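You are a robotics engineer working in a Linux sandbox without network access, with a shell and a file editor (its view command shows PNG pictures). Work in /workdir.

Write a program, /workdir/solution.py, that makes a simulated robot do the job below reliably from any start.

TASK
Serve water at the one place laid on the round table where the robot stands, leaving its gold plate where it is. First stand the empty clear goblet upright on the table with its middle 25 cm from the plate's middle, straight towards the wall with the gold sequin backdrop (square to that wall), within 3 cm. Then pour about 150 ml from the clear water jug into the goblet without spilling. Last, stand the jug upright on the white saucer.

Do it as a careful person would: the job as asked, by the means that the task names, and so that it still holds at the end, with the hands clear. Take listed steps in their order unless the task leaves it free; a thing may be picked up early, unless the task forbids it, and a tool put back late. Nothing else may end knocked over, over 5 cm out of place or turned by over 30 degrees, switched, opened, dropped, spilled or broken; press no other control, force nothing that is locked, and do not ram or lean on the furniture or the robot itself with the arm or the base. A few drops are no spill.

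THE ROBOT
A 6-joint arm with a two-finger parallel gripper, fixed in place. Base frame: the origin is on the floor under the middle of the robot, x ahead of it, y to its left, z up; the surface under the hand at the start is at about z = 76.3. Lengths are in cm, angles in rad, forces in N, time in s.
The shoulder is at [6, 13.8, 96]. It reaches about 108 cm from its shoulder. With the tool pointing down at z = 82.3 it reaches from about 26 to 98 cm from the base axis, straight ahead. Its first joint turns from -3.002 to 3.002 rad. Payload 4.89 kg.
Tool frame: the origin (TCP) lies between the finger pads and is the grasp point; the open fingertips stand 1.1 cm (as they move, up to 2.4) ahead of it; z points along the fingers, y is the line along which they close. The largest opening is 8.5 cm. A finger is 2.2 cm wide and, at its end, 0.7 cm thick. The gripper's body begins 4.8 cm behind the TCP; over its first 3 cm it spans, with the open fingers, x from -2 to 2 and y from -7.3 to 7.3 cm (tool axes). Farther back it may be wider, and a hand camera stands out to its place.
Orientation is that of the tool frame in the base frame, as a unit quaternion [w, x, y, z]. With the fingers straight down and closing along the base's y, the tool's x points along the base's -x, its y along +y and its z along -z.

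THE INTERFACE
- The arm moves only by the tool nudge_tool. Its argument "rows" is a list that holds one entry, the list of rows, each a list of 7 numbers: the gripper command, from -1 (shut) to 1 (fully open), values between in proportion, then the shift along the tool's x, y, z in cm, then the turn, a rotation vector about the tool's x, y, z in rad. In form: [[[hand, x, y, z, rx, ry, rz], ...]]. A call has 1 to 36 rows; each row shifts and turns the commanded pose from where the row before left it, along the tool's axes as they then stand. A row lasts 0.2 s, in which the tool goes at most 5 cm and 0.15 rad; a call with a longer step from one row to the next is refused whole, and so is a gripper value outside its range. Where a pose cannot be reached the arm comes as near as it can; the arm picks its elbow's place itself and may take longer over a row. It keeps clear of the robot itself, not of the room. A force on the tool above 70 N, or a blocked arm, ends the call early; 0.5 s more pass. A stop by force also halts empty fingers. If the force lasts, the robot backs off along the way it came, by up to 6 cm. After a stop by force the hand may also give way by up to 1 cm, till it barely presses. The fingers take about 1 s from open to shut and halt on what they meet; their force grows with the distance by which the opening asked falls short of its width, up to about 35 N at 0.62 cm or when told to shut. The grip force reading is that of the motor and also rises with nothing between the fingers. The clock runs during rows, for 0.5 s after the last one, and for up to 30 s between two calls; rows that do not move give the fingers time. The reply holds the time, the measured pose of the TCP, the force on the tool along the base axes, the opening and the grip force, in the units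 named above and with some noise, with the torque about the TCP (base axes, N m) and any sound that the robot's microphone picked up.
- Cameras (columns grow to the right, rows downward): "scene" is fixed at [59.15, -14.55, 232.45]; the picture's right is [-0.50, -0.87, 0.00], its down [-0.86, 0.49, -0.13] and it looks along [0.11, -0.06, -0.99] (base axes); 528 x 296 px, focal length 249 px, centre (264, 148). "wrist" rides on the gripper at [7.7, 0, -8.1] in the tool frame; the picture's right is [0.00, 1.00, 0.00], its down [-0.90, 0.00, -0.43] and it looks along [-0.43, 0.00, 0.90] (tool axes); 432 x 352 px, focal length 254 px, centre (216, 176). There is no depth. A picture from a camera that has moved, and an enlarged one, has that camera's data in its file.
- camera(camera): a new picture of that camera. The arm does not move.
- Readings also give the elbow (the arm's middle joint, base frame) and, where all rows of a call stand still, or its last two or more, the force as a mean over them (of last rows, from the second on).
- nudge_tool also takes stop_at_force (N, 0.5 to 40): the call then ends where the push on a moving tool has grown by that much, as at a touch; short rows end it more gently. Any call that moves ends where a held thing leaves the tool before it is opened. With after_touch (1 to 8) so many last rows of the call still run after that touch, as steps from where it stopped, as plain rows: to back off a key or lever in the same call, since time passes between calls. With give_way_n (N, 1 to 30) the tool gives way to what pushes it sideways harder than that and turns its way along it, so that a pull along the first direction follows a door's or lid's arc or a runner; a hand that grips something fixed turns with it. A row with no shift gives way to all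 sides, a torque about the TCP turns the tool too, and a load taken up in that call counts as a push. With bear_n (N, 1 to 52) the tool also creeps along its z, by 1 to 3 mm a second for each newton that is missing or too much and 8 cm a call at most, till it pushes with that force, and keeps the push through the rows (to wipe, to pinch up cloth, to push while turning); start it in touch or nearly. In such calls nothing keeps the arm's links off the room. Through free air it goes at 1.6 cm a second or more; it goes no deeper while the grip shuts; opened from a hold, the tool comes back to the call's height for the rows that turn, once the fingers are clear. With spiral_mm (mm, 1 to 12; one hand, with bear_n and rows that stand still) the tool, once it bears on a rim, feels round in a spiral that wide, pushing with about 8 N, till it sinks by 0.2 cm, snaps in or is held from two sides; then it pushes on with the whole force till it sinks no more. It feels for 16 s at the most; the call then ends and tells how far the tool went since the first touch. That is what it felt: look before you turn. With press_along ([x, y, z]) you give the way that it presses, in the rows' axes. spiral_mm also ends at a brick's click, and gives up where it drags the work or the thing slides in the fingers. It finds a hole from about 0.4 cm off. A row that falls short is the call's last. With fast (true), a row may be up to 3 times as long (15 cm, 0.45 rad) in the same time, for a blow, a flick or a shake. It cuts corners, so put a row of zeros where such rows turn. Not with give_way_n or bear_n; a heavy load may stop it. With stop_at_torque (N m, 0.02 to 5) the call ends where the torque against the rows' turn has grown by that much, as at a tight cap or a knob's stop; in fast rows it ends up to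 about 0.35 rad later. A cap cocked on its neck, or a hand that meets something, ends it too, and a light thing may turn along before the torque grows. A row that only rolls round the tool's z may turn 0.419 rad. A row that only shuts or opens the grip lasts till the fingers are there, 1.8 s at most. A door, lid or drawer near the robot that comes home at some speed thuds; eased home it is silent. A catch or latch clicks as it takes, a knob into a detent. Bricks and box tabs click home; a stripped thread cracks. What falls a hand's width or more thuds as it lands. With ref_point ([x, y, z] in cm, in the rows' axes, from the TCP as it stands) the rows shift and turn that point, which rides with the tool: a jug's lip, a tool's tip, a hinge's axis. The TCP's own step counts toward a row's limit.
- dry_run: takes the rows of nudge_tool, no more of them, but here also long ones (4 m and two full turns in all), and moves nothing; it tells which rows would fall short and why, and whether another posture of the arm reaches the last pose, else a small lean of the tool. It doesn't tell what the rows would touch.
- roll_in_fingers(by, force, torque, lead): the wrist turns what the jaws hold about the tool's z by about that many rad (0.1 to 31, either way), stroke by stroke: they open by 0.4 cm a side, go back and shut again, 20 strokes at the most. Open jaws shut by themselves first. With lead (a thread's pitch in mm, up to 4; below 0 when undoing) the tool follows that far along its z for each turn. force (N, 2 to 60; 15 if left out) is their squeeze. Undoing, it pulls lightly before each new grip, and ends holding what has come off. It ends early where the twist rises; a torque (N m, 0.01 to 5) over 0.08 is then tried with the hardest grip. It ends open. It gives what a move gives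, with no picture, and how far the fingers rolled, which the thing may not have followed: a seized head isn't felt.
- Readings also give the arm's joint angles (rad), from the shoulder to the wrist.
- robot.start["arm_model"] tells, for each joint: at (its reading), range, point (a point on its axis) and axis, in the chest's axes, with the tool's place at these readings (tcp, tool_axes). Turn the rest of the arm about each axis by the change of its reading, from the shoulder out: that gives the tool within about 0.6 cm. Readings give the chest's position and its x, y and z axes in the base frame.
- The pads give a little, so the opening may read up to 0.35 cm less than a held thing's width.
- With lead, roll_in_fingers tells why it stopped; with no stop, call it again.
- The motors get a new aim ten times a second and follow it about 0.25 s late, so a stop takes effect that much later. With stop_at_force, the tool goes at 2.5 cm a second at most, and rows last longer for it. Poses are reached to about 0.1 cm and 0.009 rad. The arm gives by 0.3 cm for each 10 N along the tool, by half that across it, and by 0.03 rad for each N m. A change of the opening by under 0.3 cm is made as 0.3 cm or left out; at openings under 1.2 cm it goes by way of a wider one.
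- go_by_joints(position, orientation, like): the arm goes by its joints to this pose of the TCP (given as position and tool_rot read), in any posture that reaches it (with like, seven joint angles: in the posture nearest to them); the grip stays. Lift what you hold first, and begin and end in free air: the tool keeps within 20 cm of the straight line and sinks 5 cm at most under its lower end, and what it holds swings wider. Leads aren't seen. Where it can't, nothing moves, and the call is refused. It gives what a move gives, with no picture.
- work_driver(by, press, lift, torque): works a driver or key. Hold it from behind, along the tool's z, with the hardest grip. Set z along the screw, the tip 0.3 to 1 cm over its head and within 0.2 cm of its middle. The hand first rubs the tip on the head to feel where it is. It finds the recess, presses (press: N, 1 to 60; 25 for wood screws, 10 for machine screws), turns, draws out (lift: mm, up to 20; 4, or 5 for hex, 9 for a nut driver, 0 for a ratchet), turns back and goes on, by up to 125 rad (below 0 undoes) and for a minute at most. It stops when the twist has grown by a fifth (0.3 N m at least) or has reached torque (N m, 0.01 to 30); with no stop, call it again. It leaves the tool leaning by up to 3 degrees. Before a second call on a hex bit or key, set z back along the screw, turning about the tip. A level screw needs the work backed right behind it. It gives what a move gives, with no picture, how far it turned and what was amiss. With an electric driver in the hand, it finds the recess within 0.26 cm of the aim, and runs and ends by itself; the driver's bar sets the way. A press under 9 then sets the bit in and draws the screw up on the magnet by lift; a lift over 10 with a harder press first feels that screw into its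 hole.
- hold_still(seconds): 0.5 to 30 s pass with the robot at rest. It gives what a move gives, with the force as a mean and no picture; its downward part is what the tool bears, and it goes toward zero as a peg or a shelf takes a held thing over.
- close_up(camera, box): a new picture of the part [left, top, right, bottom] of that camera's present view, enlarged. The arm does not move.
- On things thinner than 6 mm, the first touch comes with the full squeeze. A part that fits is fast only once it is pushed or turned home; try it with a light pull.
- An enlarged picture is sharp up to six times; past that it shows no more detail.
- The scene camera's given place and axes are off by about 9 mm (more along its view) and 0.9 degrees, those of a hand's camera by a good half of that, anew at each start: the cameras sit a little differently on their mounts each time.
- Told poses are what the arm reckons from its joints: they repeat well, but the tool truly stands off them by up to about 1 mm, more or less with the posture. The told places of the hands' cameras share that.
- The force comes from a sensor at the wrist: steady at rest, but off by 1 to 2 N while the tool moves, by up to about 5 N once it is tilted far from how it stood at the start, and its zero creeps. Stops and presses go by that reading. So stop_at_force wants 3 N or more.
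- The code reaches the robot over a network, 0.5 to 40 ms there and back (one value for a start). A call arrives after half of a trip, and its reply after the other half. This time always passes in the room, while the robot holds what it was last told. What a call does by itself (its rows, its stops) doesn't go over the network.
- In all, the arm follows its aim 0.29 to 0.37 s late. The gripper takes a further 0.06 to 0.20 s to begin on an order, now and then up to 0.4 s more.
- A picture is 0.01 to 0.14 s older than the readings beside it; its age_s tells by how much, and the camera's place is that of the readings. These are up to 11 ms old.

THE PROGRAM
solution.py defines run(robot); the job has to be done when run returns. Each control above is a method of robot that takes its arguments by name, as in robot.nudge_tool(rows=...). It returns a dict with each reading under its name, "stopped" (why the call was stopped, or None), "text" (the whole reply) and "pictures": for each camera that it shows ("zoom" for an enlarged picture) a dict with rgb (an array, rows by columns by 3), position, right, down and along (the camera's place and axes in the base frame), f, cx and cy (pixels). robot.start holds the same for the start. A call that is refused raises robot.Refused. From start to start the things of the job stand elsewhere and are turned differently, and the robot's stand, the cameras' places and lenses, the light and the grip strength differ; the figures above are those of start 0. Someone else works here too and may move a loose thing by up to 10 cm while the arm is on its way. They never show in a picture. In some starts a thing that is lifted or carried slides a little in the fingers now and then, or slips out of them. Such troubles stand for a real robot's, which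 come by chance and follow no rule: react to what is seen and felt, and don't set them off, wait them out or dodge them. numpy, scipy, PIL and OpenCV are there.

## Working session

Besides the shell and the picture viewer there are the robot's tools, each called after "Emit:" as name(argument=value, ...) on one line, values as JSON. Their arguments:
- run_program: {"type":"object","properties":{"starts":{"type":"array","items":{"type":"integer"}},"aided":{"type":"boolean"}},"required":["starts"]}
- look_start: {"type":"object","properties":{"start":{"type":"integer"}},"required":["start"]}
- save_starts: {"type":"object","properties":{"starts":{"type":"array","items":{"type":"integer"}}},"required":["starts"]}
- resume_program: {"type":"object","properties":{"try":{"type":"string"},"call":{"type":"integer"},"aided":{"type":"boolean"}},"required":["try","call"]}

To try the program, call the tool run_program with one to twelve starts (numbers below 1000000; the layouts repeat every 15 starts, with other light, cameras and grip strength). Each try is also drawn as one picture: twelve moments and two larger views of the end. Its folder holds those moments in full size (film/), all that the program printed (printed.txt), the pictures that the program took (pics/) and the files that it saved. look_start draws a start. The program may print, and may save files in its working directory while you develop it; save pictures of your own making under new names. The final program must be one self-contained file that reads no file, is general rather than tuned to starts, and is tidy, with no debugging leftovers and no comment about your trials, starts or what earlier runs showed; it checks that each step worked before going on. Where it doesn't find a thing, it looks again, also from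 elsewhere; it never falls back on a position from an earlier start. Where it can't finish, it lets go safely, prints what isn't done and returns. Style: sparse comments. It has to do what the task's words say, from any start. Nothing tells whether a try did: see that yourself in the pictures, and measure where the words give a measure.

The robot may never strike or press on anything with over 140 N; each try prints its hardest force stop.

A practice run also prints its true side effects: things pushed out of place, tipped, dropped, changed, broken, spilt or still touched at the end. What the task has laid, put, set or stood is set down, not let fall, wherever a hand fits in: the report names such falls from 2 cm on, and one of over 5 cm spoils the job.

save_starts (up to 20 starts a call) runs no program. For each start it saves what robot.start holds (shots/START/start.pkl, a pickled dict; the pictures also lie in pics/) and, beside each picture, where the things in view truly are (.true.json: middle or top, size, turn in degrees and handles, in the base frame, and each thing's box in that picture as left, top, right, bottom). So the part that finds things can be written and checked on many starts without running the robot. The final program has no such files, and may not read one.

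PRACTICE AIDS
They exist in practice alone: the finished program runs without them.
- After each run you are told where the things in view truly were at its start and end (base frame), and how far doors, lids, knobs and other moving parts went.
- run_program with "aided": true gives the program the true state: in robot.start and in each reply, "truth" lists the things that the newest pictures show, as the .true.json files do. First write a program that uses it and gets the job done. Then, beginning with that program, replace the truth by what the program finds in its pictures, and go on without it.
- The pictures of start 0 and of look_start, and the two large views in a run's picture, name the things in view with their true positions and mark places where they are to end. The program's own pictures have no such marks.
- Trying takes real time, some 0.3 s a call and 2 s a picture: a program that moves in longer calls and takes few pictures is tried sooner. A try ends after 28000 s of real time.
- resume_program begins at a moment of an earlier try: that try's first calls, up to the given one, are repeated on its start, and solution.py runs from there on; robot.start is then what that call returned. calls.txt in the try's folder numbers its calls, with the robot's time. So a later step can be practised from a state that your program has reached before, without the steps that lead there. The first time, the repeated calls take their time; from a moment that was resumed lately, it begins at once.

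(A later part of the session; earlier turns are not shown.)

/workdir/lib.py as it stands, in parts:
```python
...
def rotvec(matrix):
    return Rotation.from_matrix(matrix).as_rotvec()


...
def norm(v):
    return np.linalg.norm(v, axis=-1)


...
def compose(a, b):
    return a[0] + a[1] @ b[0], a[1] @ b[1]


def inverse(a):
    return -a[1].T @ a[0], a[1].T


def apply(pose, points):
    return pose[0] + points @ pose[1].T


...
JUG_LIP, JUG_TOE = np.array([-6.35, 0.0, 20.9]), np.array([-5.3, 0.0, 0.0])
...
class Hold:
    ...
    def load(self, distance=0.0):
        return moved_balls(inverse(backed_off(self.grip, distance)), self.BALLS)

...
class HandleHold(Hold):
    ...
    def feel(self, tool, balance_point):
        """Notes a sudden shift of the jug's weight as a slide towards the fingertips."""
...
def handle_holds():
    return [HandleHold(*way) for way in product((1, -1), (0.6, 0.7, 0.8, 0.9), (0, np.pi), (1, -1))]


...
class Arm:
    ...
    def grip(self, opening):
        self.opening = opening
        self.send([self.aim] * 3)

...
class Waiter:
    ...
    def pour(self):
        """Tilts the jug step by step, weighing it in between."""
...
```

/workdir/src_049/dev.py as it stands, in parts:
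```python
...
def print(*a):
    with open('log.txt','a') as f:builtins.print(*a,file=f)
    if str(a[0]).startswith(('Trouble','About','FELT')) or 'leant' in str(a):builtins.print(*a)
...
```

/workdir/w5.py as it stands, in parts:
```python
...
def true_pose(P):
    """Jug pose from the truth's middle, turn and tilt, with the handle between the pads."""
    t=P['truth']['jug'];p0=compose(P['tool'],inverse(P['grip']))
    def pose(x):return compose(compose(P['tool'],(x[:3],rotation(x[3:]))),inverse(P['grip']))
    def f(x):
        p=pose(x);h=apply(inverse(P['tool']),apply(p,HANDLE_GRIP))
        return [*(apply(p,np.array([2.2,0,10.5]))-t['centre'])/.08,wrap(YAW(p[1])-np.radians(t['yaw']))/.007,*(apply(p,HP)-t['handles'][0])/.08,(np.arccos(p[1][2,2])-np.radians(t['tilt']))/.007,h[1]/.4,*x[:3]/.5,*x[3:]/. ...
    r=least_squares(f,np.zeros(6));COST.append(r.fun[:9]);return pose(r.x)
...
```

Emit:
run_program(starts=[2,13,3,14,17,28,4,6,11,12], aided=true)

```text
start 2: the program ran to its end; ended at 685 s after 482 calls; force stops 0; side effects: none; picture: runs/050_start2/film.png
truly, at the start (base frame, cm): goblet middle [43.0, -72.0, 83.7], turned 180.0 degrees; front round table top [40.0, -100.0, 76.3], turned 180.0 degrees; water jug middle [51.4, -51.9, 86.8], turned 178.0 degrees; saucer top [60.1, -34.1, 76.9], turned -2.0 degrees; charger plate middle [22.5, -45.8, 77.2], turned 180.0 degrees
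truly, at the end (base frame, cm): goblet middle [26.8, -70.6, 83.7], turned 160.0 degrees; front round table top [40.0, -100.0, 76.3], turned 180.0 degrees; water jug middle [57.8, -33.3, 88.1], turned 161.0 degrees; saucer top [60.2, -34.1, 76.9], turned -2.0 degrees; charger plate middle [22.5, -45.8, 77.2], turned 180.0 degrees
truly, parts that move: flat-topped stand chandelier turns from -35 (shut) to 35 (open) degrees: 0 at the start, 0 to 0 on the way, 0 at the end
Trouble: the goblet has been moved
Trouble: lost
Trouble: the jug has been moved
Trouble: the goblet has been moved
FELT 0.75 call 182 tilt 0.74
Trouble: the saucer has been moved
About 138 ml served.

start 13: the program ran to its end; ended at 692 s after 499 calls; force stops 0; side effects: none; picture: runs/050_start13/film.png
truly, at the start (base frame, cm): goblet middle [77.8, -17.0, 83.7], turned -135.0 degrees; front round table top [95.5, -38.9, 76.3], turned -135.0 degrees; water jug middle [81.6, 3.2, 86.8], turned -45.0 degrees; saucer top [62.7, 19.4, 76.9], turned -58.0 degrees
truly, at the end (base frame, cm): goblet middle [65.3, -27.3, 83.7], turned -120.0 degrees; front round table top [95.5, -38.9, 76.3], turned -135.0 degrees; water jug middle [61.0, 17.8, 88.1], turned -133.0 degrees; saucer top [62.8, 19.6, 76.9], turned -58.0 degrees
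truly, parts that move: flat-topped stand chandelier turns from -35 (shut) to 35 (open) degrees: 0 at the start, 0 to 0 on the way, 0 at the end
Trouble: the goblet has been moved
Trouble: lost
Trouble: the jug is not to be seen in its place
FELT 1.09 call 146 tilt 0.72
Trouble: the goblet has been moved
Trouble: the saucer has been moved
About 153 ml served.

start 3: the program ran to its end; ended at 637 s after 462 calls; force stops 0; side effects: none; picture: runs/050_start3/film.png
truly, at the start (base frame, cm): goblet middle [48.0, -77.0, 83.7], turned 180.0 degrees; front round table top [45.0, -105.0, 76.3], turned 180.0 degrees; water jug middle [63.9, -58.0, 86.8], turned -171.0 degrees; saucer top [64.0, -40.7, 76.9], turned -88.0 degrees
truly, at the end (base frame, cm): goblet middle [32.6, -72.2, 83.7], turned 174.0 degrees; front round table top [45.0, -105.0, 76.3], turned 180.0 degrees; water jug middle [61.9, -39.9, 88.1], turned 162.0 degrees
truly, parts that move: flat-topped stand chandelier turns from -35 (shut) to 35 (open) degrees: 0 at the start, 0 to 0 on the way, 0 at the end
Trouble: the goblet has been moved
Trouble: lost
Trouble: the jug has been moved
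Trouble: the goblet has been moved
Trouble: the saucer has been moved
About 162 ml served.

start 14: the program ran to its end; ended at 678 s after 475 calls; force stops 1, the hardest at 70 N; side effects: none; picture: runs/050_start14/film.png
truly, at the start (base frame, cm): goblet middle [48.0, -72.0, 83.7], turned 180.0 degrees; front round table top [45.0, -100.0, 76.3], turned 180.0 degrees; water jug middle [65.0, -60.4, 86.8], turned -90.0 degrees; saucer top [65.6, -36.9, 76.9], turned 91.0 degrees; saucer middle [65.6, -36.9, 77.3], turned 91.0 degrees
truly, at the end (base frame, cm): goblet middle [38.6, -66.8, 83.7], turned -176.0 degrees; front round table top [45.0, -100.0, 76.3], turned 180.0 degrees; water jug middle [64.7, -39.2, 88.1], turned -108.0 degrees; saucer middle [65.6, -36.9, 77.3], turned 90.0 degrees
truly, parts that move: flat-topped stand chandelier turns from -35 (shut) to 35 (open) degrees: 0 at the start, 0 to 0 on the way, 0 at the end
Trouble: stopped in row 3: the force on the tool passed its limit at 70 N (the readings are from after the stop); the commanded pose is now the measured one
Trouble: lost
Trouble: the jug has been moved
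Trouble: the goblet has been moved
Trouble: the saucer has been moved
About 177 ml served.

start 17: the program ran to its end; ended at 867 s after 593 calls; force stops 0; side effects: none; picture: runs/050_start17/film.png
truly, at the start (base frame, cm): goblet middle [43.0, -72.0, 83.7], turned 180.0 degrees; front round table top [40.0, -100.0, 76.3], turned 180.0 degrees; water jug middle [51.4, -51.9, 86.8], turned 178.0 degrees; saucer top [60.1, -34.1, 76.9], turned -2.0 degrees
truly, at the end (base frame, cm): goblet middle [26.8, -70.5, 83.7], turned 159.0 degrees; front round table top [40.0, -100.0, 76.3], turned 180.0 degrees; water jug middle [57.9, -33.6, 88.1], turned 163.0 degrees
truly, parts that move: flat-topped stand chandelier turns from -35 (shut) to 35 (open) degrees: 0 at the start, 0 to 0 on the way, 0 at the end
Trouble: the goblet has been moved
Trouble: lost
Trouble: the jug has been moved
Trouble: the goblet has been moved
Trouble: there is no free way for the jug
Trouble: there is no free way for the jug
Trouble: the saucer has been moved
About 155 ml served.

start 28: the program ran to its end; ended at 677 s after 482 calls; force stops 0; side effects: none; picture: runs/050_start28/film.png
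truly, at the start (base frame, cm): goblet middle [77.8, -17.0, 83.7], turned -135.0 degrees; front round table top [95.5, -38.9, 76.3], turned -135.0 degrees; water jug middle [81.6, 3.3, 86.8], turned -45.0 degrees; saucer top [62.7, 19.5, 76.9], turned -58.0 degrees
truly, at the end (base frame, cm): goblet middle [65.2, -27.3, 83.7], turned -133.0 degrees; front round table top [95.5, -38.9, 76.3], turned -135.0 degrees; water jug middle [61.2, 17.6, 88.1], turned -127.0 degrees
truly, parts that move: flat-topped stand chandelier turns from -35 (shut) to 35 (open) degrees: 0 at the start, 0 to 0 on the way, 0 at the end
Trouble: the arm fell short of its aim
Trouble: the arm fell short of its aim
Trouble: lost
Trouble: the jug has been moved
Trouble: the goblet has been moved
FELT 1.64 call 143 tilt 0.69
FELT 0.98 call 192 tilt 0.76
Trouble: the saucer has been moved
About 146 ml served.

start 4: the program ran to its end; ended at 648 s after 491 calls; force stops 0; side effects: spilled 20 ml or g; something was spilt; picture: runs/050_start4/film.png
truly, at the start (base frame, cm): goblet middle [48.0, -77.0, 83.7], turned 180.0 degrees; front round table top [45.0, -105.0, 76.3], turned 180.0 degrees; water jug middle [76.1, -56.3, 86.8], turned 3.0 degrees; saucer top [55.8, -39.9, 76.9], turned 71.0 degrees
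truly, at the end (base frame, cm): goblet middle [31.6, -75.6, 83.7], turned -175.0 degrees; front round table top [45.0, -105.0, 76.3], turned 180.0 degrees; water jug middle [58.0, -39.4, 88.1], turned 13.0 degrees
truly, parts that move: flat-topped stand chandelier turns from -35 (shut) to 35 (open) degrees: 0 at the start, 0 to 0 on the way, 0 at the end
Trouble: the goblet has been moved
Trouble: lost
Trouble: the jug has been moved
Trouble: the goblet has been moved
Trouble: the saucer has been moved
About 134 ml served.

start 6: the program ran to its end; ended at 654 s after 478 calls; force stops 0; side effects: none; picture: runs/050_start6/film.png
truly, at the start (base frame, cm): goblet middle [43.0, -72.0, 83.7], turned 180.0 degrees; front round table top [40.0, -100.0, 76.3], turned 180.0 degrees; water jug middle [69.5, -47.6, 86.8], turned 7.0 degrees; saucer top [50.4, -31.5, 76.9], turned -94.0 degrees; charger plate middle [22.5, -45.8, 77.2], turned -180.0 degrees
truly, at the end (base frame, cm): goblet middle [26.5, -70.5, 83.7], turned 171.0 degrees; front round table top [40.0, -100.0, 76.3], turned 180.0 degrees; water jug middle [51.5, -29.7, 88.0], turned 58.0 degrees; charger plate middle [22.5, -45.8, 77.2], turned -180.0 degrees; fork middle [-4.8, -56.4, 77.1], turned -33.0 degrees
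truly, parts that move: flat-topped stand chandelier turns from -35 (shut) to 35 (open) degrees: 0 at the start, 0 to 0 on the way, 0 at the end
Trouble: the goblet has been moved
Trouble: lost
Trouble: the jug has been moved
Trouble: the goblet has been moved
Trouble: the saucer has been moved
About 162 ml served.

start 11: the program ran to its end; ended at 650 s after 481 calls; force stops 0; side effects: none; picture: runs/050_start11/film.png
truly, at the start (base frame, cm): goblet middle [38.0, -77.0, 83.7], turned 180.0 degrees; front round table top [35.0, -105.0, 76.3], turned 180.0 degrees; water jug middle [60.0, -55.3, 86.8], turned 92.0 degrees; saucer top [44.7, -45.9, 76.9], turned 1.0 degrees
truly, at the end (base frame, cm): goblet middle [21.8, -75.4, 83.7], turned 164.0 degrees; front round table top [35.0, -105.0, 76.3], turned 180.0 degrees; water jug middle [46.9, -44.9, 88.1], turned 22.0 degrees
truly, parts that move: flat-topped stand chandelier turns from -35 (shut) to 35 (open) degrees: 0 at the start, 0 to 0 on the way, 0 at the end
Trouble: the goblet has been moved
Trouble: lost
Trouble: the jug has been moved
Trouble: the goblet has been moved
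Trouble: the saucer has been moved
About 154 ml served.

start 12: the program ran to its end; ended at 714 s after 490 calls; force stops 1, the hardest at 84 N; side effects: none; picture: runs/050_start12/film.png
truly, at the start (base frame, cm): goblet middle [77.8, -17.0, 83.7], turned -135.0 degrees; front round table top [95.5, -38.9, 76.3], turned -135.0 degrees; water jug middle [80.2, 17.8, 86.8], turned -33.0 degrees; saucer top [55.6, 14.5, 76.9], turned 123.0 degrees; saucer middle [55.6, 14.5, 77.3], turned 123.0 degrees
truly, at the end (base frame, cm): goblet middle [65.2, -27.3, 83.7], turned -137.0 degrees; front round table top [95.5, -38.9, 76.3], turned -135.0 degrees; water jug middle [55.2, 12.3, 88.0], turned -101.0 degrees; saucer middle [55.6, 14.7, 77.3], turned 122.0 degrees
truly, parts that move: flat-topped stand chandelier turns from -35 (shut) to 35 (open) degrees: 0 at the start, 0 to 0 on the way, 0 at the end
Trouble: the arm fell short of its aim
Trouble: the arm fell short of its aim
Trouble: lost
Trouble: stopped in row 5: the force on the tool passed its limit at 84 N (the readings are from after the stop); the commanded pose is now the measured one
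Trouble: the arm fell short of its aim
Trouble: the goblet has been moved
Trouble: the saucer has been moved
About 144 ml served.
```

```bash
cd /workdir && grep -n "MOVED" runs/050_*/log.txt; for s in 14 28 12; do echo == $s; grep -v follow runs/050_start$s/log.txt | grep -A7 -E "FAULT (goblet|jug)" | head -18 | cut -c1-170; done; echo == 17; grep -v follow runs/050_start17/log.txt | grep -B8 "no free way" | cut -c1-190; echo == 4; grep -v follow runs/050_start4/log.txt | sed -n '/take jug/,$p' | cut -c1-190; python3 w5.py 'runs/050_start*'
```

```text
runs/050_start12/log.txt:50:!!MOVED jug [80.2, 17.8, 86.8] -33.0 [79.9, 16.7, 87.0] -13.0 5 call 112
runs/050_start13/log.txt:61:!!MOVED goblet [62.8, -30.2, 83.7] -135.0 [62.7, -31.3, 83.7] -120.0 0 call 144
runs/050_start14/log.txt:7:!!MOVED goblet [48.0, -72.0, 83.7] 180.0 [47.0, -72.5, 84.1] -179.0 8 call 22
runs/050_start14/log.txt:13:!!MOVED goblet [47.0, -72.4, 84.1] -177.0 [48.0, -71.9, 83.7] -176.0 0 call 24
== 14
FAULT goblet [6.84 4.44 0.   0.  ]
!!MOVED goblet [48.0, -72.0, 83.7] 180.0 [47.0, -72.5, 84.1] -179.0 8 call 22
[22 t=38] swing [-1.54  0.85  1.49  2.27  0.25  1.49] [-0.01 -0.02  0.01  0.08  0.01  0.02] [-0.5  -0.32  1.59]
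   stop@ 23 stopped in row 3: the force on the tool passed its limit at 70 N (the readings are from after the stop); the commanded pose is now the measured one [-2.5, 1.1
   extra@ 23 {'stops so far': '1, the hardest at 70 N'}
Trouble: stopped in row 3: the force on the tool passed its limit at 70 N (the readings are from after the stop); the commanded pose is now the measured one
[23 t=39] free_hand
!!MOVED goblet [47.0, -72.4, 84.1] -177.0 [48.0, -71.9, 83.7] -176.0 0 call 24
--
FAULT jug [ 1.42 -8.63  0.    0.  ]
   extra@ 98 {'stops so far': '1, the hardest at 70 N'}
   extra@ 99 {'stops so far': '1, the hardest at 70 N'}
[99 t=150] swing [-1.19  0.6   1.07  0.48  0.27 -0.36] [ 0.  0. -0.  0.  0.  0.] [ 0.04 -0.02 -0.04]
   extra@ 100 {'stops so far': '1, the hardest at 70 N'}
   extra@ 101 {'stops so far': '1, the hardest at 70 N'}
Trouble: the jug has been moved
[103 t=156] free_hand
--
== 28
FAULT goblet [7.96 5.   0.   0.  ]
[24 t=36] swing [-0.76  0.41  1.9   1.27 -0.26  0.67] [0.   0.   0.   0.02 0.   0.01] [0.01 0.01 0.01]
[28 t=40] seen_in_place goblet False False [7.89 5.27 0.  ]
Trouble: the arm fell short of its aim
[29 t=42] free_hand
Trouble: the arm fell short of its aim
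[31 t=46] swing [-0.61  0.43  1.63  0.82  0.27 -0.09] [-0.   -0.   -0.   -0.   -0.   -0.01] [-0.   -0.04  0.03]
[35 t=52] inspect plate [ 44.51 -12.73   0.     0.  ] err [ 44.51 -12.73   0.     0.  ]
--
FAULT jug [-3.92 -7.37  0.    0.  ]
[107 t=163] swing [-0.47  0.29  1.5   0.39  0.27 -1.26] [-0. -0. -0.  0.  0.  0.] [-0.01 -0.02  0.03]
Trouble: the jug has been moved
[111 t=170] free_hand
[115 t=175] inspect plate [ 44.51 -12.73   0.     0.  ] err [ 44.51 -12.73   0.     0.  ]
[119 t=180] inspect goblet [ 62.62 -30.23   0.     0.  ] err [-0.08  0.17  0.  ]
[123 t=189] inspect saucer [62.53 19.63  0.    0.  ] err [-0.17  0.13  0.  ]
[127 t=194] inspect jug [79.75  5.03 -0.79  0.  ] err [-0.29  0.17 -0.29]
--
== 12
FAULT goblet [6.56 2.44 0.   0.  ]
[24 t=37] swing [-0.6   0.27  1.94  1.44 -0.26  1.03] [-0. -0. -0. -0.  0. -0.] [-0.01  0.01  0.03]
[28 t=42] seen_in_place goblet False False [6.63 2.56 0.  ]
Trouble: the arm fell short of its aim
[29 t=43] free_hand
Trouble: the arm fell short of its aim
[31 t=48] swing [-0.87  0.17  1.76  0.66  0.27 -0.28] [-0.   -0.    0.01  0.01 -0.    0.01] [-0.03  0.03 -0.01]
[35 t=54] inspect plate [ 44.84 -12.89   0.     0.  ] err [ 44.84 -12.89   0.     0.  ]
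--
FAULT jug [-2.45  5.01  0.    0.  ]
[107 t=165] swing [-0.28  0.49  1.41  1.14  0.26 -0.95] [ 0.    0.   -0.   -0.01  0.   -0.  ] [-0.02 -0.   -0.05]
[111 t=169] seen_in_place jug False False [-2.5   5.09 -0.22]
!!MOVED jug [80.2, 17.8, 86.8] -33.0 [79.9, 16.7, 87.0] -13.0 5 call 112
   stop@ 112 stopped in row 5: the force on the tool passed its limit at 84 N (the readings are from after the stop); the commanded pose is now the measured one [-5.5, -0
   extra@ 112 {'stops so far': '1, the hardest at 84 N'}
Trouble: stopped in row 5: the force on the tool passed its limit at 84 N (the readings are from after the stop); the commanded pose is now the measured one
[112 t=170] free_hand
--
== 17
[182 t=280] seen_in_place jug True True [ 0.1  -0.03 -0.84]
!!SLID jug [-0.29  0.12  0.21] call 185 w 1.43 tilt 43
[187 t=292] watch_load jug w 1.43 F [1.25, -0.8, -15.78] slide [-0.07 -0.03  0.2 ] [2.4 1.9] tilt 42.2 roll 0.5 ERR [ 0.28 -0.07 -0.14] tilt 42 43 yaw 0
[187 t=292] take jug (1, 0) 0.7 1 1.43
[190 t=297] watch_load jug w 1.43 F [1.63, -0.51, -15.83] slide [ 0.02 -0.02  0.28] [2.7 1.6] tilt 44.3 roll 0.4 ERR [ 0.25 -0.22 -0.16] tilt 44 45 yaw 1
[192 t=297] seen_in_place goblet True True [-0.02  0.15  0.  ]
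[192 t=297] clear_view goblet scene True
[194 t=297] seen_in_place goblet True True [-0.02  0.15  0.  ]
Trouble: there is no free way for the jug
--
[230 t=361] seen_in_place jug True True [ 0.21  0.01 -0.74]
[233 t=364] seen_in_place jug True True [ 0.21  0.01 -0.74]
!!SLID jug [ 0.26 -0.1   0.13] call 236 w 1.43 tilt 43
[238 t=376] watch_load jug w 1.43 F [1.54, -0.65, -16.2] slide [-0.01  0.01  0.24] [2.5 1.8] tilt 42.0 roll -0.1 ERR [ 0.22 -0.16 -0.09] tilt 42 43 yaw 0
[238 t=376] take jug (1, 3) 0.7 1 1.43
[240 t=376] seen_in_place goblet True True [-0.03  0.15  0.  ]
[240 t=376] clear_view goblet scene True
[242 t=376] seen_in_place goblet True True [-0.03  0.15  0.  ]
Trouble: there is no free way for the jug
== 4
[130 t=189] take jug (-1, 0) 0.6 1 1.78
FAULT goblet [-8.21  4.59  0.    0.  ]
[133 t=194] watch_load jug w 1.78 F [0.98, 0.15, -12.52] slide [ 0.14  0.03 -0.16] [-1.7  7.5] tilt 46.1 roll 0.0 ERR [-0.31 -0.07 -0.1 ] tilt 46 46 yaw 1
Trouble: the goblet has been moved
[139 t=198] watch_load jug w 1.78 F [0.5, 0.2, -12.71] slide [ 0.16  0.03 -0.17] [-1.7  7.7] tilt 45.5 roll -0.0 ERR [-0.24 -0.05 -0.07] tilt 45 46 yaw 1
[142 t=202] watch_load jug w 1.78 F [0.15, 0.66, -12.38] slide [ 0.27  0.05 -0.1 ] [-1.8  8.1] tilt 40.2 roll 0.6 ERR [-0.27 -0.06 -0.02] tilt 40 40 yaw 1
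   stop@ 146 stopped in row 3: the force on the tool changed by as much as was asked; the commanded pose now lies on the row's line, as far along as the tool got [-2.2, 1.5, -1.6] 1.81
[148 t=218] let_go
[148 t=218] free_hand
[152 t=224] inspect plate [ 27.44 -50.89   0.     0.  ] err [ 27.44 -50.89   0.     0.  ]
[156 t=229] inspect goblet [ 27.53 -76.21   0.     0.  ] err [-0.07 -0.11  0.  ]
[160 t=236] inspect saucer [ 55.72 -40.     0.     0.  ] err [-0.08 -0.1   0.  ]
[164 t=242] inspect jug [ 53.98 -69.1   -0.02   0.  ] err [-0.22 -0.07  0.9 ]
[168 t=248] seen_in_place jug True True [-0.22 -0.07  0.9 ]
[172 t=251] seen_in_place jug True True [-0.22 -0.07  0.9 ]
[175 t=254] seen_in_place jug True True [-0.22 -0.07  0.9 ]
!!SLID jug [-0.47 -0.21  0.59] call 178 w 1.63 tilt 45
[180 t=267] watch_load jug w 1.63 F [0.34, 0.37, -12.46] slide [0.03 0.   0.06] [-0.7  5.6] tilt 45.3 roll -2.0 ERR [-0.3  -0.03 -0.09] tilt 45 45 yaw -2
[180 t=267] take jug (-1, 0) 0.6 1 1.63
[183 t=270] watch_load jug w 1.63 F [0.1, 0.14, -11.83] slide [0.09 0.01 0.1 ] [-0.6  5.7] tilt 45.3 roll 0.2 ERR [-0.28 -0.03 -0.08] tilt 45 45 yaw 0
[183 t=270] clear_view goblet scene True
[185 t=270] seen_in_place goblet True True [-0.08 -0.12  0.  ]
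!!SLID jug [-0.37 -0.04 -0.09] call 186 w 1.63 tilt 45
   load not seen
[188 t=274] watch_load jug w 1.63 F [1.22, 0.76, -11.97] slide [0.09 0.01 0.1 ] [-0.6  5.7] tilt 45.3 roll 0.1 ERR [-0.32 -0.41  0.14] tilt 45 45 yaw -2
[190 t=274] seen_in_place goblet True True [-0.08 -0.12  0.  ]
   load not seen
[239 t=325] watch_load jug w 1.63 F [1.61, 0.95, -12.26] slide [0.09 0.01 0.1 ] [-0.9  5.7] tilt 53.7 roll 0.0 ERR [-0.34 -0.46  0.16] tilt 54 53 yaw -3
   load not seen
[281 t=368] watch_load jug w 1.63 F [0.77, 0.69, -12.15] slide [0.09 0.01 0.1 ] [-1.2  5.7] tilt 62.4 roll 0.2 ERR [-0.28 -0.37  0.02] tilt 62 61 yaw -5
   load not seen
[323 t=411] watch_load jug w 1.48 F [1.36, 1.07, -11.92] slide [0.09 0.01 0.1 ] [-1.5  5.7] tilt 71.2 roll -0.0 ERR [-0.08  0.07 -0.08] tilt 71 67 yaw -12
[381 t=476] watch_load jug w 1.48 F [1.32, 0.81, -10.6] slide [-0.25 -0.04  0.93] [4.1 1.6] tilt 41.5 roll 7.4 ERR [-0.26 -0.41 -0.15] tilt 42 42 yaw -1
[381 t=476] pour served 151 max tilt 81.9
FAULT saucer [ 4.41 -8.25  0.    0.  ]
[384 t=481] watch_load jug w 1.52 F [1.03, 0.55, -10.42] slide [-0.32 -0.05  0.76] [4. 2.] tilt 41.4 roll 1.2 ERR [-0.23 -0.27 -0.12] tilt 41 41 yaw -6
Trouble: the saucer has been moved
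[389 t=484] watch_load jug w 1.52 F [1.05, 0.57, -10.42] slide [-0.35 -0.06  0.73] [4.2 2. ] tilt 41.4 roll 0.7 ERR [-0.22 -0.29 -0.12] tilt 41 41 yaw -5
[392 t=487] watch_load jug w 1.52 F [0.59, 0.32, -10.69] slide [-0.38 -0.06  0.68] [4.  2.2] tilt 40.0 roll -0.1 ERR [-0.27 -0.21 -0.08] tilt 40 40 yaw -5
   stop@ 396 stopped in row 5: the force on the tool changed by as much as was asked; the commanded pose now lies on the row's line, as far along as the tool got [-1.6, 0.2, 0.2] 1.59
[398 t=503] let_go
[398 t=503] free_hand
[402 t=507] inspect jug [ 53.7  -58.61   0.04   0.  ] err [-0.3  -0.13  0.18]
[406 t=512] inspect saucer [ 55.7  -39.99   0.     0.  ] err [-0.1  -0.09  0.  ]
[410 t=519] seen_in_place jug True True [-0.3  -0.13  0.2 ]
[414 t=522] seen_in_place jug True True [-0.3  -0.13  0.2 ]
[417 t=526] seen_in_place jug True True [-0.3  -0.13  0.2 ]
!!SLID jug [-0.72 -0.3   0.36] call 420 w 1.59 tilt 46
[422 t=538] watch_load jug w 1.59 F [1.13, 0.93, -11.39] slide [-0.01  0.   -0.13] [-2.   5.4] tilt 46.1 roll -0.8 ERR [-0.32 -0.02 -0.08] tilt 46 46 yaw -1
[422 t=538] take jug (-1, 0) 0.6 1 1.59
[425 t=540] watch_load jug w 1.59 F [0.7, -0.07, -11.02] slide [ 0.01  0.01 -0.09] [-2.   5.6] tilt 45.5 roll -0.4 ERR [-0.26 -0.09 -0.04] tilt 45 45 yaw 0
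[427 t=540] seen_in_place saucer True True [-0.1  -0.09  0.  ]
[430 t=544] watch_load jug w 1.59 F [1.06, 0.09, -11.33] slide [ 0.04  0.01 -0.1 ] [-1.9  5.4] tilt 41.8 roll -1.0 ERR [-0.23 -0.1   0.  ] tilt 42 42 yaw 0
[430 t=544] clear_view saucer scene True
[432 t=544] seen_in_place saucer True True [-0.1  -0.09  0.  ]
[435 t=548] watch_load jug w 1.59 F [1.36, 0.62, -11.29] slide [ 0.06  0.02 -0.21] [-1.8  6. ] tilt 41.4 roll -0.5 ERR [-0.21 -0.09  0.04] tilt 41 41 yaw 0
[437 t=548] seen_in_place saucer True True [-0.1  -0.09  0.  ]
   stop@ 441 stopped in row 5: the force on the tool changed by as much as was asked; the commanded pose now lies on the row's line, as far along as the tool got [-0.9, 0.2, -3.4] 1.55
[443 t=564] let_go
[447 t=567] inspect jug [ 55.55 -40.08   0.24   1.2 ] err [-0.31 -0.18  0.63]
FAULT wall
[451 t=573] inspect plate [ 27.44 -50.89   0.     0.  ] err [ 27.44 -50.89   0.     0.  ]
[455 t=580] inspect goblet [ 27.52 -76.21   0.     0.  ] err [-0.08 -0.11  0.  ]
[457 t=591] swing [-1.53  0.44  1.72  1.03 -0.25 -0.84] [-0.    0.   -0.    0.    0.01  0.  ] [-0.04 -0.02 -0.06]
[461 t=597] seen_in_place goblet True True [-0.08 -0.11  0.  ]
[465 t=599] seen_in_place goblet True True [-0.08 -0.11  0.  ]
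[468 t=603] seen_in_place goblet True True [-0.08 -0.11  0.  ]
[472 t=611] watch_load goblet w 7.73 F [0.8, 0.33, -1.15] slide [0. 0. 0.] [0. 0.] tilt -0.1 roll 0.2 ERR [-0.03  0.15  0.  ] tilt 0 0 yaw 101
[472 t=611] take goblet   -1 7.73
[474 t=614] watch_load goblet w 7.73 F [0.71, 0.39, -1.59] slide [0. 0. 0.] [0. 0.] tilt -0.2 roll 0.3 ERR [0.04 0.14 0.05] tilt 0 0 yaw 101
   stop@ 475 stopped in row 26: the force on the tool changed by as much as was asked; the commanded pose now lies on the row's line, as far along as the tool got [0.8, 0.0, 2.0] 7.73
[477 t=624] let_go
[481 t=626] inspect goblet [ 31.59 -75.66   0.     0.  ] err [-0.01 -0.06  0.  ]
   volume 132
   volume 136
[487 t=637] water_in_goblet 134.0
[487 t=637] free_hand
[489 t=641] swing [-1.5   0.61  1.2  -0.05  0.26 -1.08] [ 0. -0. -0.  0.  0.  0.] [-0.    0.06  0.05]
About 134 ml served.
050_start11 unseen [0.2 0.  0.1] 72
050_start12 seen   [ 0.1 -0.1  0.1] 72
050_start13 seen   [ 0.  -0.1  0.3] 72
050_start14 seen   [ 0.1 -0.4  0.2] 72
050_start17 seen   [0.2 0.4 0.1] 71
050_start2 seen   [ 0.  -0.2  0.2] 71
050_start28 seen   [ 0.1 -0.   0.3] 72
050_start3 seen   [ 0.1 -0.2  0.1] 63
050_start4 unseen [-0.1 -2.2  1. ] 67
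050_start6 seen   [-0.2 -0.2  0.1] 69
```

View /workdir/runs/050_start4/film.png

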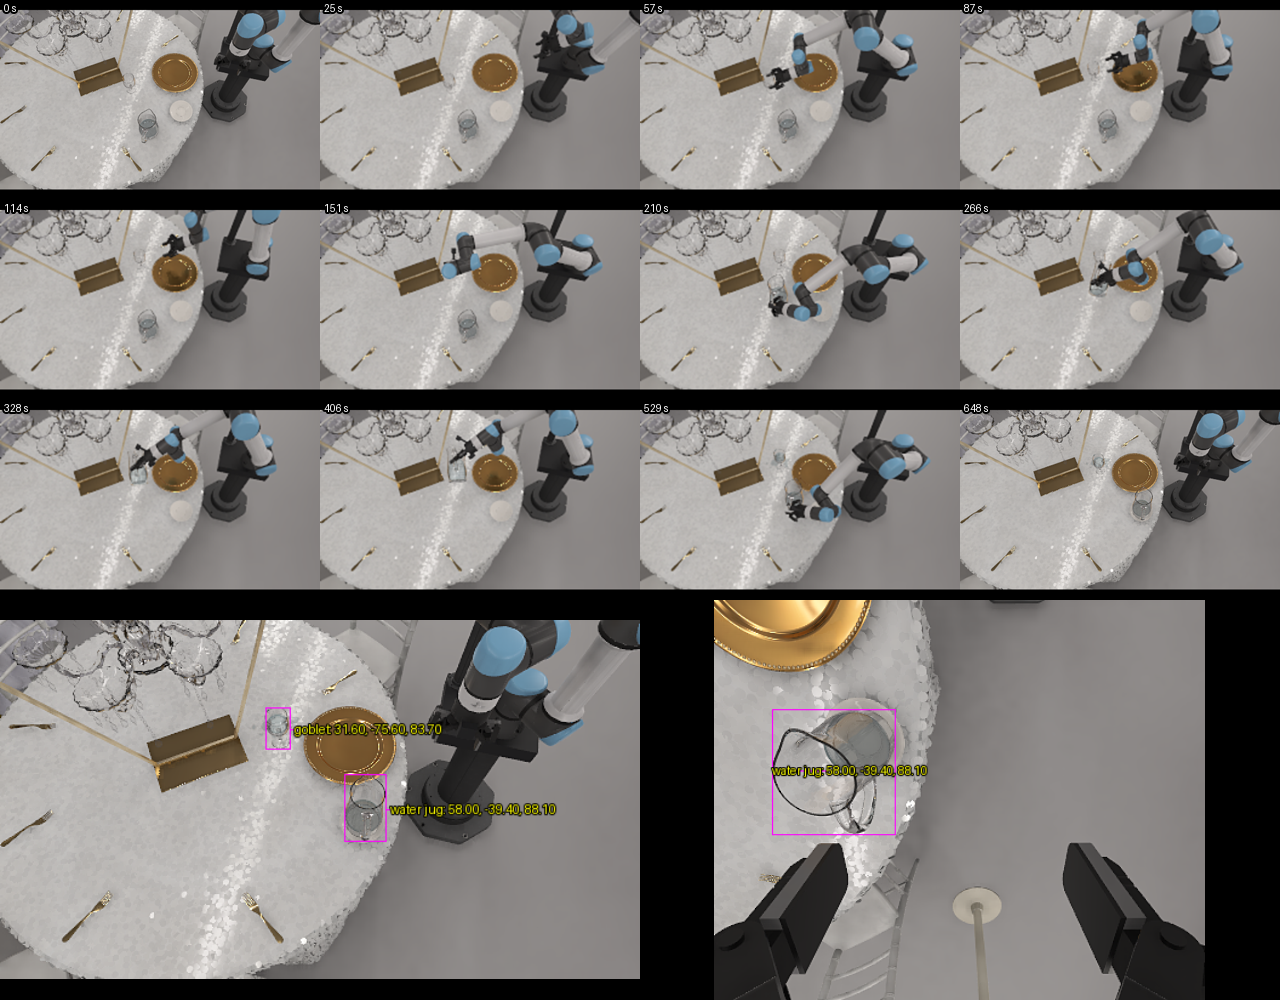

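```bash
cd /workdir && cat w2.py; python3 w2.py 'runs/04[6-9]_*' 2>&1 | cut -c1-170; python3 w2.py 'runs/050_*' | cut -c1-170; python3 w5.py 'runs/04[06-9]_start*' 'runs/039_*' 'runs/036_*' 2>&1 | tail -60
```

```text
import glob,re,pickle,sys
for d in sorted(sum((glob.glob(a) for a in sys.argv[1:]),[])):
    try:L=open(d+'/log.txt').read().split('\n')
    except:continue
    out='';ns=False;cur=[]
    for l in L:
        if 'load not seen' in l:ns=True
        m=re.search(r'watch_load jug w ([\d.]+).*?\] tilt ([-\d.]+)',l)
        if m:
            w=round(float(m.group(1))*100)
            if w>100:cur.append(('%d'%w if not cur or abs(w-lw)>3 else '')+('x' if ns else '.'));lw=w if len(cur[-1])>1 else lw
            ns=False
        m=re.search(r'take jug (\(.*?\) [\d.]{3})',l)
        if m:out+=' '+m.group(1).replace(' ','')+' '
        if 'pour served' in l:cur.append('P')
        if 'let_go' in l:out+=''.join(cur);cur=[]
    T=pickle.load(open(sorted(glob.glob(d+'/v*.pkl'))[-1],'rb'))['truth'].get('jug')
    print(d[5:].replace('start',''),out,T and T['tilt'] or '')
046_11  (-1,3)0.8 143..xxxxxP.. 1
046_12  (1,3)0.8 148..... (1,3)0.8 148.140......P.. 
046_15  (1,0)0.6 143.151.157...151.P160.165. 1
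046_20  (-1,3)0.8 144.xxxx (-1,0)0.6 144xx.x148x144xx140xP152xx (1,0)0.8 144.... 2
046_2011  (-1,0)0.9 144..xxxxxP.. 2
046_23  (1,3)0.6 144.148....144.P.. 4
046_29  (1,0)0.6 143......P.. 2
046_3  (1,3)0.8 155...143...P.. 2
046_4  (-1,3)0.6 152...x144xx.P163x. 2
046_42  (1,3)0.8 147.153...x (1,3)0.8 147.......P.153. 
046_5  (-1,3)0.8 149.143..xxx.P.. 1
046_8  (1,3)0.6 143......151.P.. 4
047_100  (1,3)0.8 143...139.143...P.. 2
047_101  (-1,3)0.8 144..148.xx144x148.Pxx 1
047_90  (1,0)0.6 145.151....145.P.. 2
047_91  (-1,0)0.9 144....xx.P... 
047_92  (1,3)0.8 144.......P.. 3
047_93  (1,3)0.8 147...140....P.. 1
047_94  (-1,3)0.6 144.......P.. 2
047_95  (-1,3)0.8 145....139..P.. 
047_96  (-1,0)0.6 157....151.143x.P.. 2
047_97  (-1,3)0.9 144.......P.. 1
047_98  (1,0)0.6 160...156.144...P148.. 
047_99  (1,0)0.6 145......P.. 3
048_1  (-1,0)0.9 143..... (-1,0)0.8 143.......P.... (-1,3)0.8 143... 1
048_13  (1,3)0.6 144.... 
048_2  (1,0)0.6 151.... 
048_5  (-1,3)0.8 149.143... (-1,3)0.8 149..143..x.P... (-1,0)0.8 143... 1
048_7  (-1,3)0.9 143.... (-1,3)0.8 150...143....P... (-1,0)0.8 150xxx 6
048_9  (1,3)0.8 149x144x. (1,0)0.8 149...144....P... (1,0)0.8 144... 4
049_0  (1,0)0.6 143... (1,3)0.8 143......P.. (1,3)0.8 143... 3
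049_10  (1,3)0.8 143.... (1,0)0.8 143......P.. (1,0)0.8 143.. 1
049_13  (1,3)0.6 144... (1,3)0.8 148.140......P.. (1,3)0.8 144... 1
049_14  (1,3)0.7 143.... (1,0)0.8 143...xxx.P.. (1,3)0.8 143... 3
049_17  (1,0)0.6 143... (1,3)0.8 143.......P.. (1,3)0.8 141... 1
049_2  (1,3)0.6 144... (1,3)0.7 144.......P.. (1,0)0.8 140... 
049_28  (1,3)0.6 143... (1,3)0.8 149.140......P.. (1,3)0.8 143... 
049_3  (1,3)0.8 152.... (1,3)0.8 149.......P.. (1,0)0.8 149... 3
050_11  (-1,3)0.8 143.... (-1,3)0.8 143..xxxxxP... (-1,0)0.8 143x... 1
050_12  (1,3)0.7 144...157. (1,3)0.8 148.x......P... (1,0)0.8 144.148.. 1
050_13  (1,3)0.6 148.... (1,3)0.8 148.140.......P... (1,0)0.8 144... 2
050_14  (1,0)0.6 143.... (1,3)0.8 143........P... (1,0)0.8 143.. 2
050_17  (1,3)0.8 143.... (1,0)0.7 143.... (1,3)0.7 143... (1,3)0.8 143........P... (1,0)0.8 143... 2
050_2  (1,3)0.8 144... (1,3)0.7 144.....140...P... (1,0)0.8 144... 1
050_28  (1,3)0.6 143... (1,3)0.8 143........P... (1,0)0.8 143... 1
050_3  (1,3)0.8 155... (1,3)0.8 152..143.....P... (1,3)0.8 152... 2
050_4  (-1,0)0.6 178.... (-1,0)0.6 163..xxx148x.P152... (-1,0)0.6 159.... 
050_6  (-1,3)0.6 144... (-1,3)0.6 154.....147...P... (-1,0)0.8 144... 1
036_start7 seen   [ 0.2 -0.   0. ] 63
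036_start8 unseen [ 0.1 -0.5  0.2] 72
039_start1 seen   [ 0.1 -0.   0.1] 72
039_start1 seen   [0.1 0.1 0.3] 72
039_start11 unseen [0.2 0.5 0.2] 71
039_start11 unseen [0.2 0.2 0.3] 71
039_start12 seen   [ 0.1 -0.   0.1] 71
039_start12 seen   [0.2 0.1 0.1] 72
039_start14 seen   [ 0.1 -0.1  0.2] 63
039_start14 seen   [ 0.  -0.3  0.3] 71
039_start2 seen   [0.1 0.1 0.1] 72
039_start2 seen   [0.  0.  0.2] 72
039_start4 unseen [-0.3 -0.3  0.7] 69
039_start4 unseen [-0.7 -1.4  1.5] 72
039_start69 seen   [0.2 0.4 0.1] 72
039_start69 seen   [0.2 0.  0. ] 73
039_start7 seen   [0.2 0.2 0.1] 63
039_start7 seen   [ 0.3 -0.1  0.2] 69
040_start0 seen   [-0.   0.1  0.3] 62
040_start1 seen   [0. 0. 0.] 71
040_start14 seen   [ 0.1 -0.4  0.2] 72
040_start2 seen   [0.  0.1 0.2] 72
040_start3 unseen [ 0.1 -0.3  0.2] 63
040_start8 seen   [ 0.7  0.1 -0.4] 71
046_start11 unseen [0.1 0.2 0.2] 71
046_start12 seen   [ 0.1 -0.1  0.2] 72
046_start15 seen   [ 0.   0.3 -0.4] 63
046_start20 unseen [-0.2  0.3  0.7] 70
046_start2011 unseen [0.2 0.  0.4] 69
046_start23 seen   [ 0.3  0.2 -0.4] 63
046_start29 seen   [ 0.1 -0.3  0.1] 63
046_start3 seen   [ 0.2 -0.4  0.2] 62
046_start4 unseen [-0.2 -0.3  0.7] 69
046_start42 seen   [ 0.3  0.4 -0.1] 69
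046_start5 unseen [-0.1 -0.2  0.2] 71
046_start8 seen   [ 0.6  0.1 -0.3] 70
047_start100 seen   [0.4 0.3 0. ] 72
047_start101 unseen [0.  0.  0.4] 69
047_start90 seen   [ 0.1 -1.   0.3] 62
047_start91 unseen [0.1 0.3 0.2] 71
047_start92 seen   [0.  0.1 0.3] 71
047_start93 seen   [0.2 0.  0.1] 72
047_start94 seen   [-0.4 -0.5  0.5] 71
047_start95 seen   [ 0.1 -0.1  0.2] 64
047_start96 unseen [-0.4  0.2  0.7] 69
047_start97 seen   [ 0.1 -0.1  0.5] 72
047_start98 seen   [ 0.4  0.5 -0. ] 69
047_start99 seen   [ 0.3 -0.5  0.1] 63
048_start1 seen   [0.1 0.1 0.1] 72
048_start5 unseen [-0.3 -0.6  0.8] 63
048_start7 seen   [0.3 0.1 0. ] 71
048_start9 seen   [ 0.1 -0.1  0.1] 70
049_start0 seen   [-0.  -0.5  0.2] 63
049_start10 seen   [0.2 0.1 0. ] 64
049_start13 seen   [0.  0.1 0.2] 72
049_start14 unseen [0.2 0.  0.2] 72
049_start17 seen   [ 0.3  0.1 -0.1] 72
049_start2 seen   [ 0.1 -0.1  0.2] 71
049_start28 seen   [0.1 0.1 0.3] 72
049_start3 seen   [ 0.7  0.1 -0.5] 70
```

```bash
cd /workdir && python3 -c "
import numpy as np
np.set_printoptions(precision=2,suppress=True,linewidth=200)
for d in ('050_start4','046_start4','047_start96'):
  F=np.load('runs/%s/feel.npy'%d);P=np.load('runs/%s/pour.npy'%d);print(d)
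  last=0
  for r in F:
    if r[10] and abs(r[2]-last)>.01 and r[2]>.95:
        last=r[2];p=P[np.abs(P[:,1]-r[1]).argmin()];print(int(r[0]),np.degrees(r[2]).round(1),r[3:5],r[8],p[-2:].round())
"
python3 - <<'E'
import sys;sys.path.insert(0,'/workdir')
from w5 import *
for d in ('050_start4','039_start4','046_start4'):
  print(d)
  for f in sorted(glob.glob('/workdir/runs/%s/v*watch*.pkl'%d)):
    P=pickle.load(open(f,'rb'));p=true_pose(P);g=compose(inverse(P['tool']),p)
    h=min(handle_holds(),key=lambda h:norm(rotvec(h.grip[1].T@P['grip'][1])))
    e=compose(g,h.grip)
    print(f.split('/v')[1][:3],P['width'],P['truth']['jug']['tilt'],'shift',e[0],'rot',np.degrees(rotvec(e[1])),'lip',apply(g,JUG_LIP)-apply(inverse(h.grip),JUG_LIP))
E
```

```text
050_start4
265 54.9 [ 0.84 -1.58] 1.63 [0. 1.]
273 56.7 [ 0.96 -1.6 ] 1.63 [1. 2.]
283 58.7 [ 0.93 -1.77] 1.63 [0. 1.]
291 60.4 [ 0.93 -1.76] 1.59 [0. 1.]
299 62.0 [ 0.84 -1.98] 1.59 [1. 1.]
307 63.9 [ 0.76 -2.04] 1.52 [1. 2.]
315 65.5 [ 0.7  -2.11] 1.48 [0. 1.]
325 67.4 [ 0.51 -2.19] 1.44 [1. 2.]
333 68.9 [ 0.49 -2.28] 1.41 [0. 1.]
341 70.6 [ 0.6  -2.27] 1.41 [1. 2.]
349 72.1 [ 0.43 -2.01] 1.41 [1. 2.]
358 74.0 [ 0.15 -1.58] 1.41 [64. 44.]
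367 75.7 [-0.1  -1.01] 1.41 [118.  43.]
374 69.0 [-0.24 -0.61] 1.41 [151.   0.]
376 59.3 [-0.11 -0.73] 1.41 [151.   0.]
046_start4
139 55.3 [ 0.47 -1.73] 1.48 [0. 1.]
147 56.9 [ 0.41 -1.38] 1.44 [1. 2.]
155 58.4 [ 0.41 -1.65] 1.44 [0. 1.]
165 60.3 [ 0.46 -1.56] 1.44 [0. 1.]
173 62.1 [ 0.39 -1.67] 1.44 [0. 1.]
181 63.6 [ 0.45 -1.64] 1.44 [0. 1.]
189 65.5 [ 0.56 -1.64] 1.44 [1. 2.]
197 67.1 [ 0.49 -1.66] 1.44 [1. 1.]
207 68.8 [ 0.44 -1.48] 1.44 [1. 2.]
216 70.4 [ 0.24 -1.21] 1.44 [33. 35.]
225 72.0 [ 0.05 -0.89] 1.44 [78. 38.]
234 73.7 [-0.27 -0.2 ] 1.44 [129.  41.]
239 67.1 [-0.24 -0.11] 1.44 [152.   0.]
241 58.7 [-0.17 -0.13] 1.44 [152.   0.]
047_start96
139 54.5 [ 1.19 -0.46] 1.57 [0. 1.]
147 56.0 [ 1.02 -0.32] 1.51 [0. 1.]
155 57.6 [ 0.93 -0.57] 1.51 [1. 2.]
165 59.5 [ 1.2  -0.45] 1.51 [1. 2.]
173 61.2 [ 1.24 -0.36] 1.49 [1. 2.]
181 63.0 [ 1.18 -0.45] 1.49 [1. 1.]
189 64.7 [ 1.15 -0.3 ] 1.43 [0. 1.]
197 66.5 [ 1.02 -0.24] 1.43 [0. 1.]
207 67.9 [ 0.97 -0.39] 1.43 [1. 2.]
216 69.7 [0.89 0.35] 1.43 [58. 40.]
225 71.5 [0.34 0.59] 1.4 [110.  44.]
234 72.1 [0.26 0.97] 1.4 [152.  18.]
237 65.2 [0.22 0.77] 1.4 [158.   0.]
239 56.9 [0.25 0.84] 1.4 [158.   0.]
050_start4
130 1.78 48 shift [ 0.2 -0.1 -0.1] rot [3.7 2.6 7.5] lip [-2.4  0.3  1. ]
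133 1.78 46 shift [ 0.1 -0.2 -0.1] rot [ 4.  -2.1  6.6] lip [-2.   0.2  1.2]
139 1.78 46 shift [ 0.1 -0.2 -0.1] rot [ 4.3 -2.1  7.1] lip [-2.1  0.3  1.4]
142 1.78 40 shift [ 0.1 -0.2 -0.1] rot [ 4.2 -1.6  7. ] lip [-2.1  0.3  1.3]
180 1.63 45 shift [-0.  -0.2  0. ] rot [3.2 3.  4.4] lip [-1.6  0.1  0.9]
183 1.63 45 shift [ 0.  -0.2  0.1] rot [3.4 2.9 4.4] lip [-1.5  0.1  1. ]
188 1.63 45 shift [-0.6 -0.4 -0.1] rot [ 6.4 -3.2  1.7] lip [-1.  -0.   2.2]
239 1.63 53 shift [-0.6 -0.3 -0.1] rot [ 6.7 -3.7  1.3] lip [-0.9 -0.   2.3]
281 1.63 61 shift [-0.6 -0.3 -0.1] rot [ 7.2 -4.5  0.1] lip [-0.5 -0.1  2.5]
323 1.48 67 shift [-0.6 -0.3  0. ] rot [ 6.8 -3.  -3. ] lip [ 0.4 -0.3  2.4]
381 1.48 42 shift [-0.7 -0.4  0. ] rot [ 6.5 -4.  -2.4] lip [ 0.2 -0.3  2.4]
384 1.52 41 shift [-0.7 -0.4  0. ] rot [ 6.2 -5.6 -1.7] lip [ 0.  -0.3  2.4]
389 1.52 41 shift [-0.7 -0.4  0. ] rot [ 6.2 -5.7 -1.7] lip [ 0.  -0.3  2.4]
392 1.52 40 shift [-0.7 -0.3  0.1] rot [ 5.5 -4.9 -0.6] lip [-0.3 -0.2  2.2]
422 1.59 46 shift [-0.  -0.3 -0.1] rot [1.7 0.6 5.5] lip [-1.8  0.   0.4]
425 1.59 45 shift [-0.  -0.2 -0.1] rot [1.5 0.3 5.5] lip [-1.8  0.1  0.4]
430 1.59 42 shift [ 0.  -0.2 -0. ] rot [1.3 1.8 5.9] lip [-2.   0.1  0.3]
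435 1.59 41 shift [-0.  -0.2 -0.2] rot [1.7 2.1 5.8] lip [-2.   0.2  0.3]
039_start4
062 1.55 44 shift [ 0.1  0.2 -0. ] rot [-0.9 -1.5  4.5] lip [ 1.6 -0.   0.2]
065 1.55 45 shift [-0.   0.2  0. ] rot [-0.7 -1.4  5. ] lip [ 1.7 -0.1  0.2]
070 1.55 46 shift [-0.   0.2  0. ] rot [-0.3 -2.9  5.6] lip [ 1.9 -0.   0. ]
121 1.55 54 shift [0.  0.2 0.1] rot [-0.8 -1.7  4.2] lip [1.5 0.  0.2]
163 1.44 61 shift [0.  0.2 0.1] rot [-0.7 -2.5  2.6] lip [1.  0.1 0.2]
205 1.44 69 shift [0.1 0.3 0.1] rot [-1.  -1.6  1.9] lip [0.8 0.1 0.3]
233 1.44 44 shift [0.1 0.2 0.1] rot [-0.6 -2.2  2.9] lip [1.1 0.  0.2]
236 1.48 41 shift [0.1 0.2 0.1] rot [-0.7 -1.4  3. ] lip [1.2 0.  0.2]
241 1.48 41 shift [0.1 0.3 0. ] rot [-1.1 -0.8  3.3] lip [1.2 0.  0.4]
296 1.81 47 shift [ 0.3  0.3 -0.4] rot [-8.   6.4  2. ] lip [ 0.8 -0.   2.5]
299 1.81 51 shift [ 0.3  0.4 -0.4] rot [-8.   6.7  1.7] lip [0.6 0.  2.6]
304 1.81 52 shift [ 0.4  0.3 -0.4] rot [-7.6  5.5  1.6] lip [ 0.7 -0.1  2.4]
355 1.66 59 shift [ 0.3  0.2 -0.4] rot [-4.7  2.   2.3] lip [ 1.  -0.1  1.3]
397 1.59 67 shift [ 0.3  0.3 -0.4] rot [-5.7  2.5  0.8] lip [0.5 0.  1.6]
439 1.44 72 shift [ 0.7  0.3 -0.3] rot [-6.2  6.5 -3.9] lip [-0.8  0.4  2.2]
463 1.55 43 shift [ 0.7  0.3 -0.2] rot [-5.5  6.9  0.7] lip [0.7 0.1 2. ]
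466 1.66 41 shift [ 0.9  0.4 -0.3] rot [-7.8 10.7  0. ] lip [0.6 0.1 2.9]
471 1.66 40 shift [ 0.9  0.3 -0.3] rot [-7.6 11.3  0.3] lip [0.7 0.1 2.9]
046_start4
062 1.52 44 shift [ 0.1  0.3 -0. ] rot [-1.4  0.3  4.4] lip [ 1.5 -0.   0.5]
065 1.55 45 shift [ 0.1  0.3 -0. ] rot [-1.3 -0.3  4.6] lip [ 1.6 -0.   0.4]
070 1.55 46 shift [ 0.1  0.3 -0. ] rot [-1.5 -0.   4.6] lip [ 1.6 -0.   0.4]
121 1.52 54 shift [ 0.1  0.2 -0.1] rot [-1.4  0.   4. ] lip [ 1.4 -0.   0.4]
163 1.44 61 shift [ 0.2  0.3 -0. ] rot [-1.9  1.6  1.9] lip [0.7 0.1 0.7]
205 1.44 69 shift [0.1 0.3 0. ] rot [-1.2  0.2  1.8] lip [0.7 0.1 0.4]
246 1.44 44 shift [ 0.2  0.3 -0. ] rot [-1.2  0.2  2.5] lip [1.  0.1 0.4]
249 1.63 42 shift [ 0.7  0.3 -0. ] rot [-3.5  6.1  2.4] lip [1.2 0.1 1.4]
254 1.63 41 shift [ 0.7  0.3 -0.1] rot [-3.2  6.2  1.9] lip [1.1 0.1 1.3]
```

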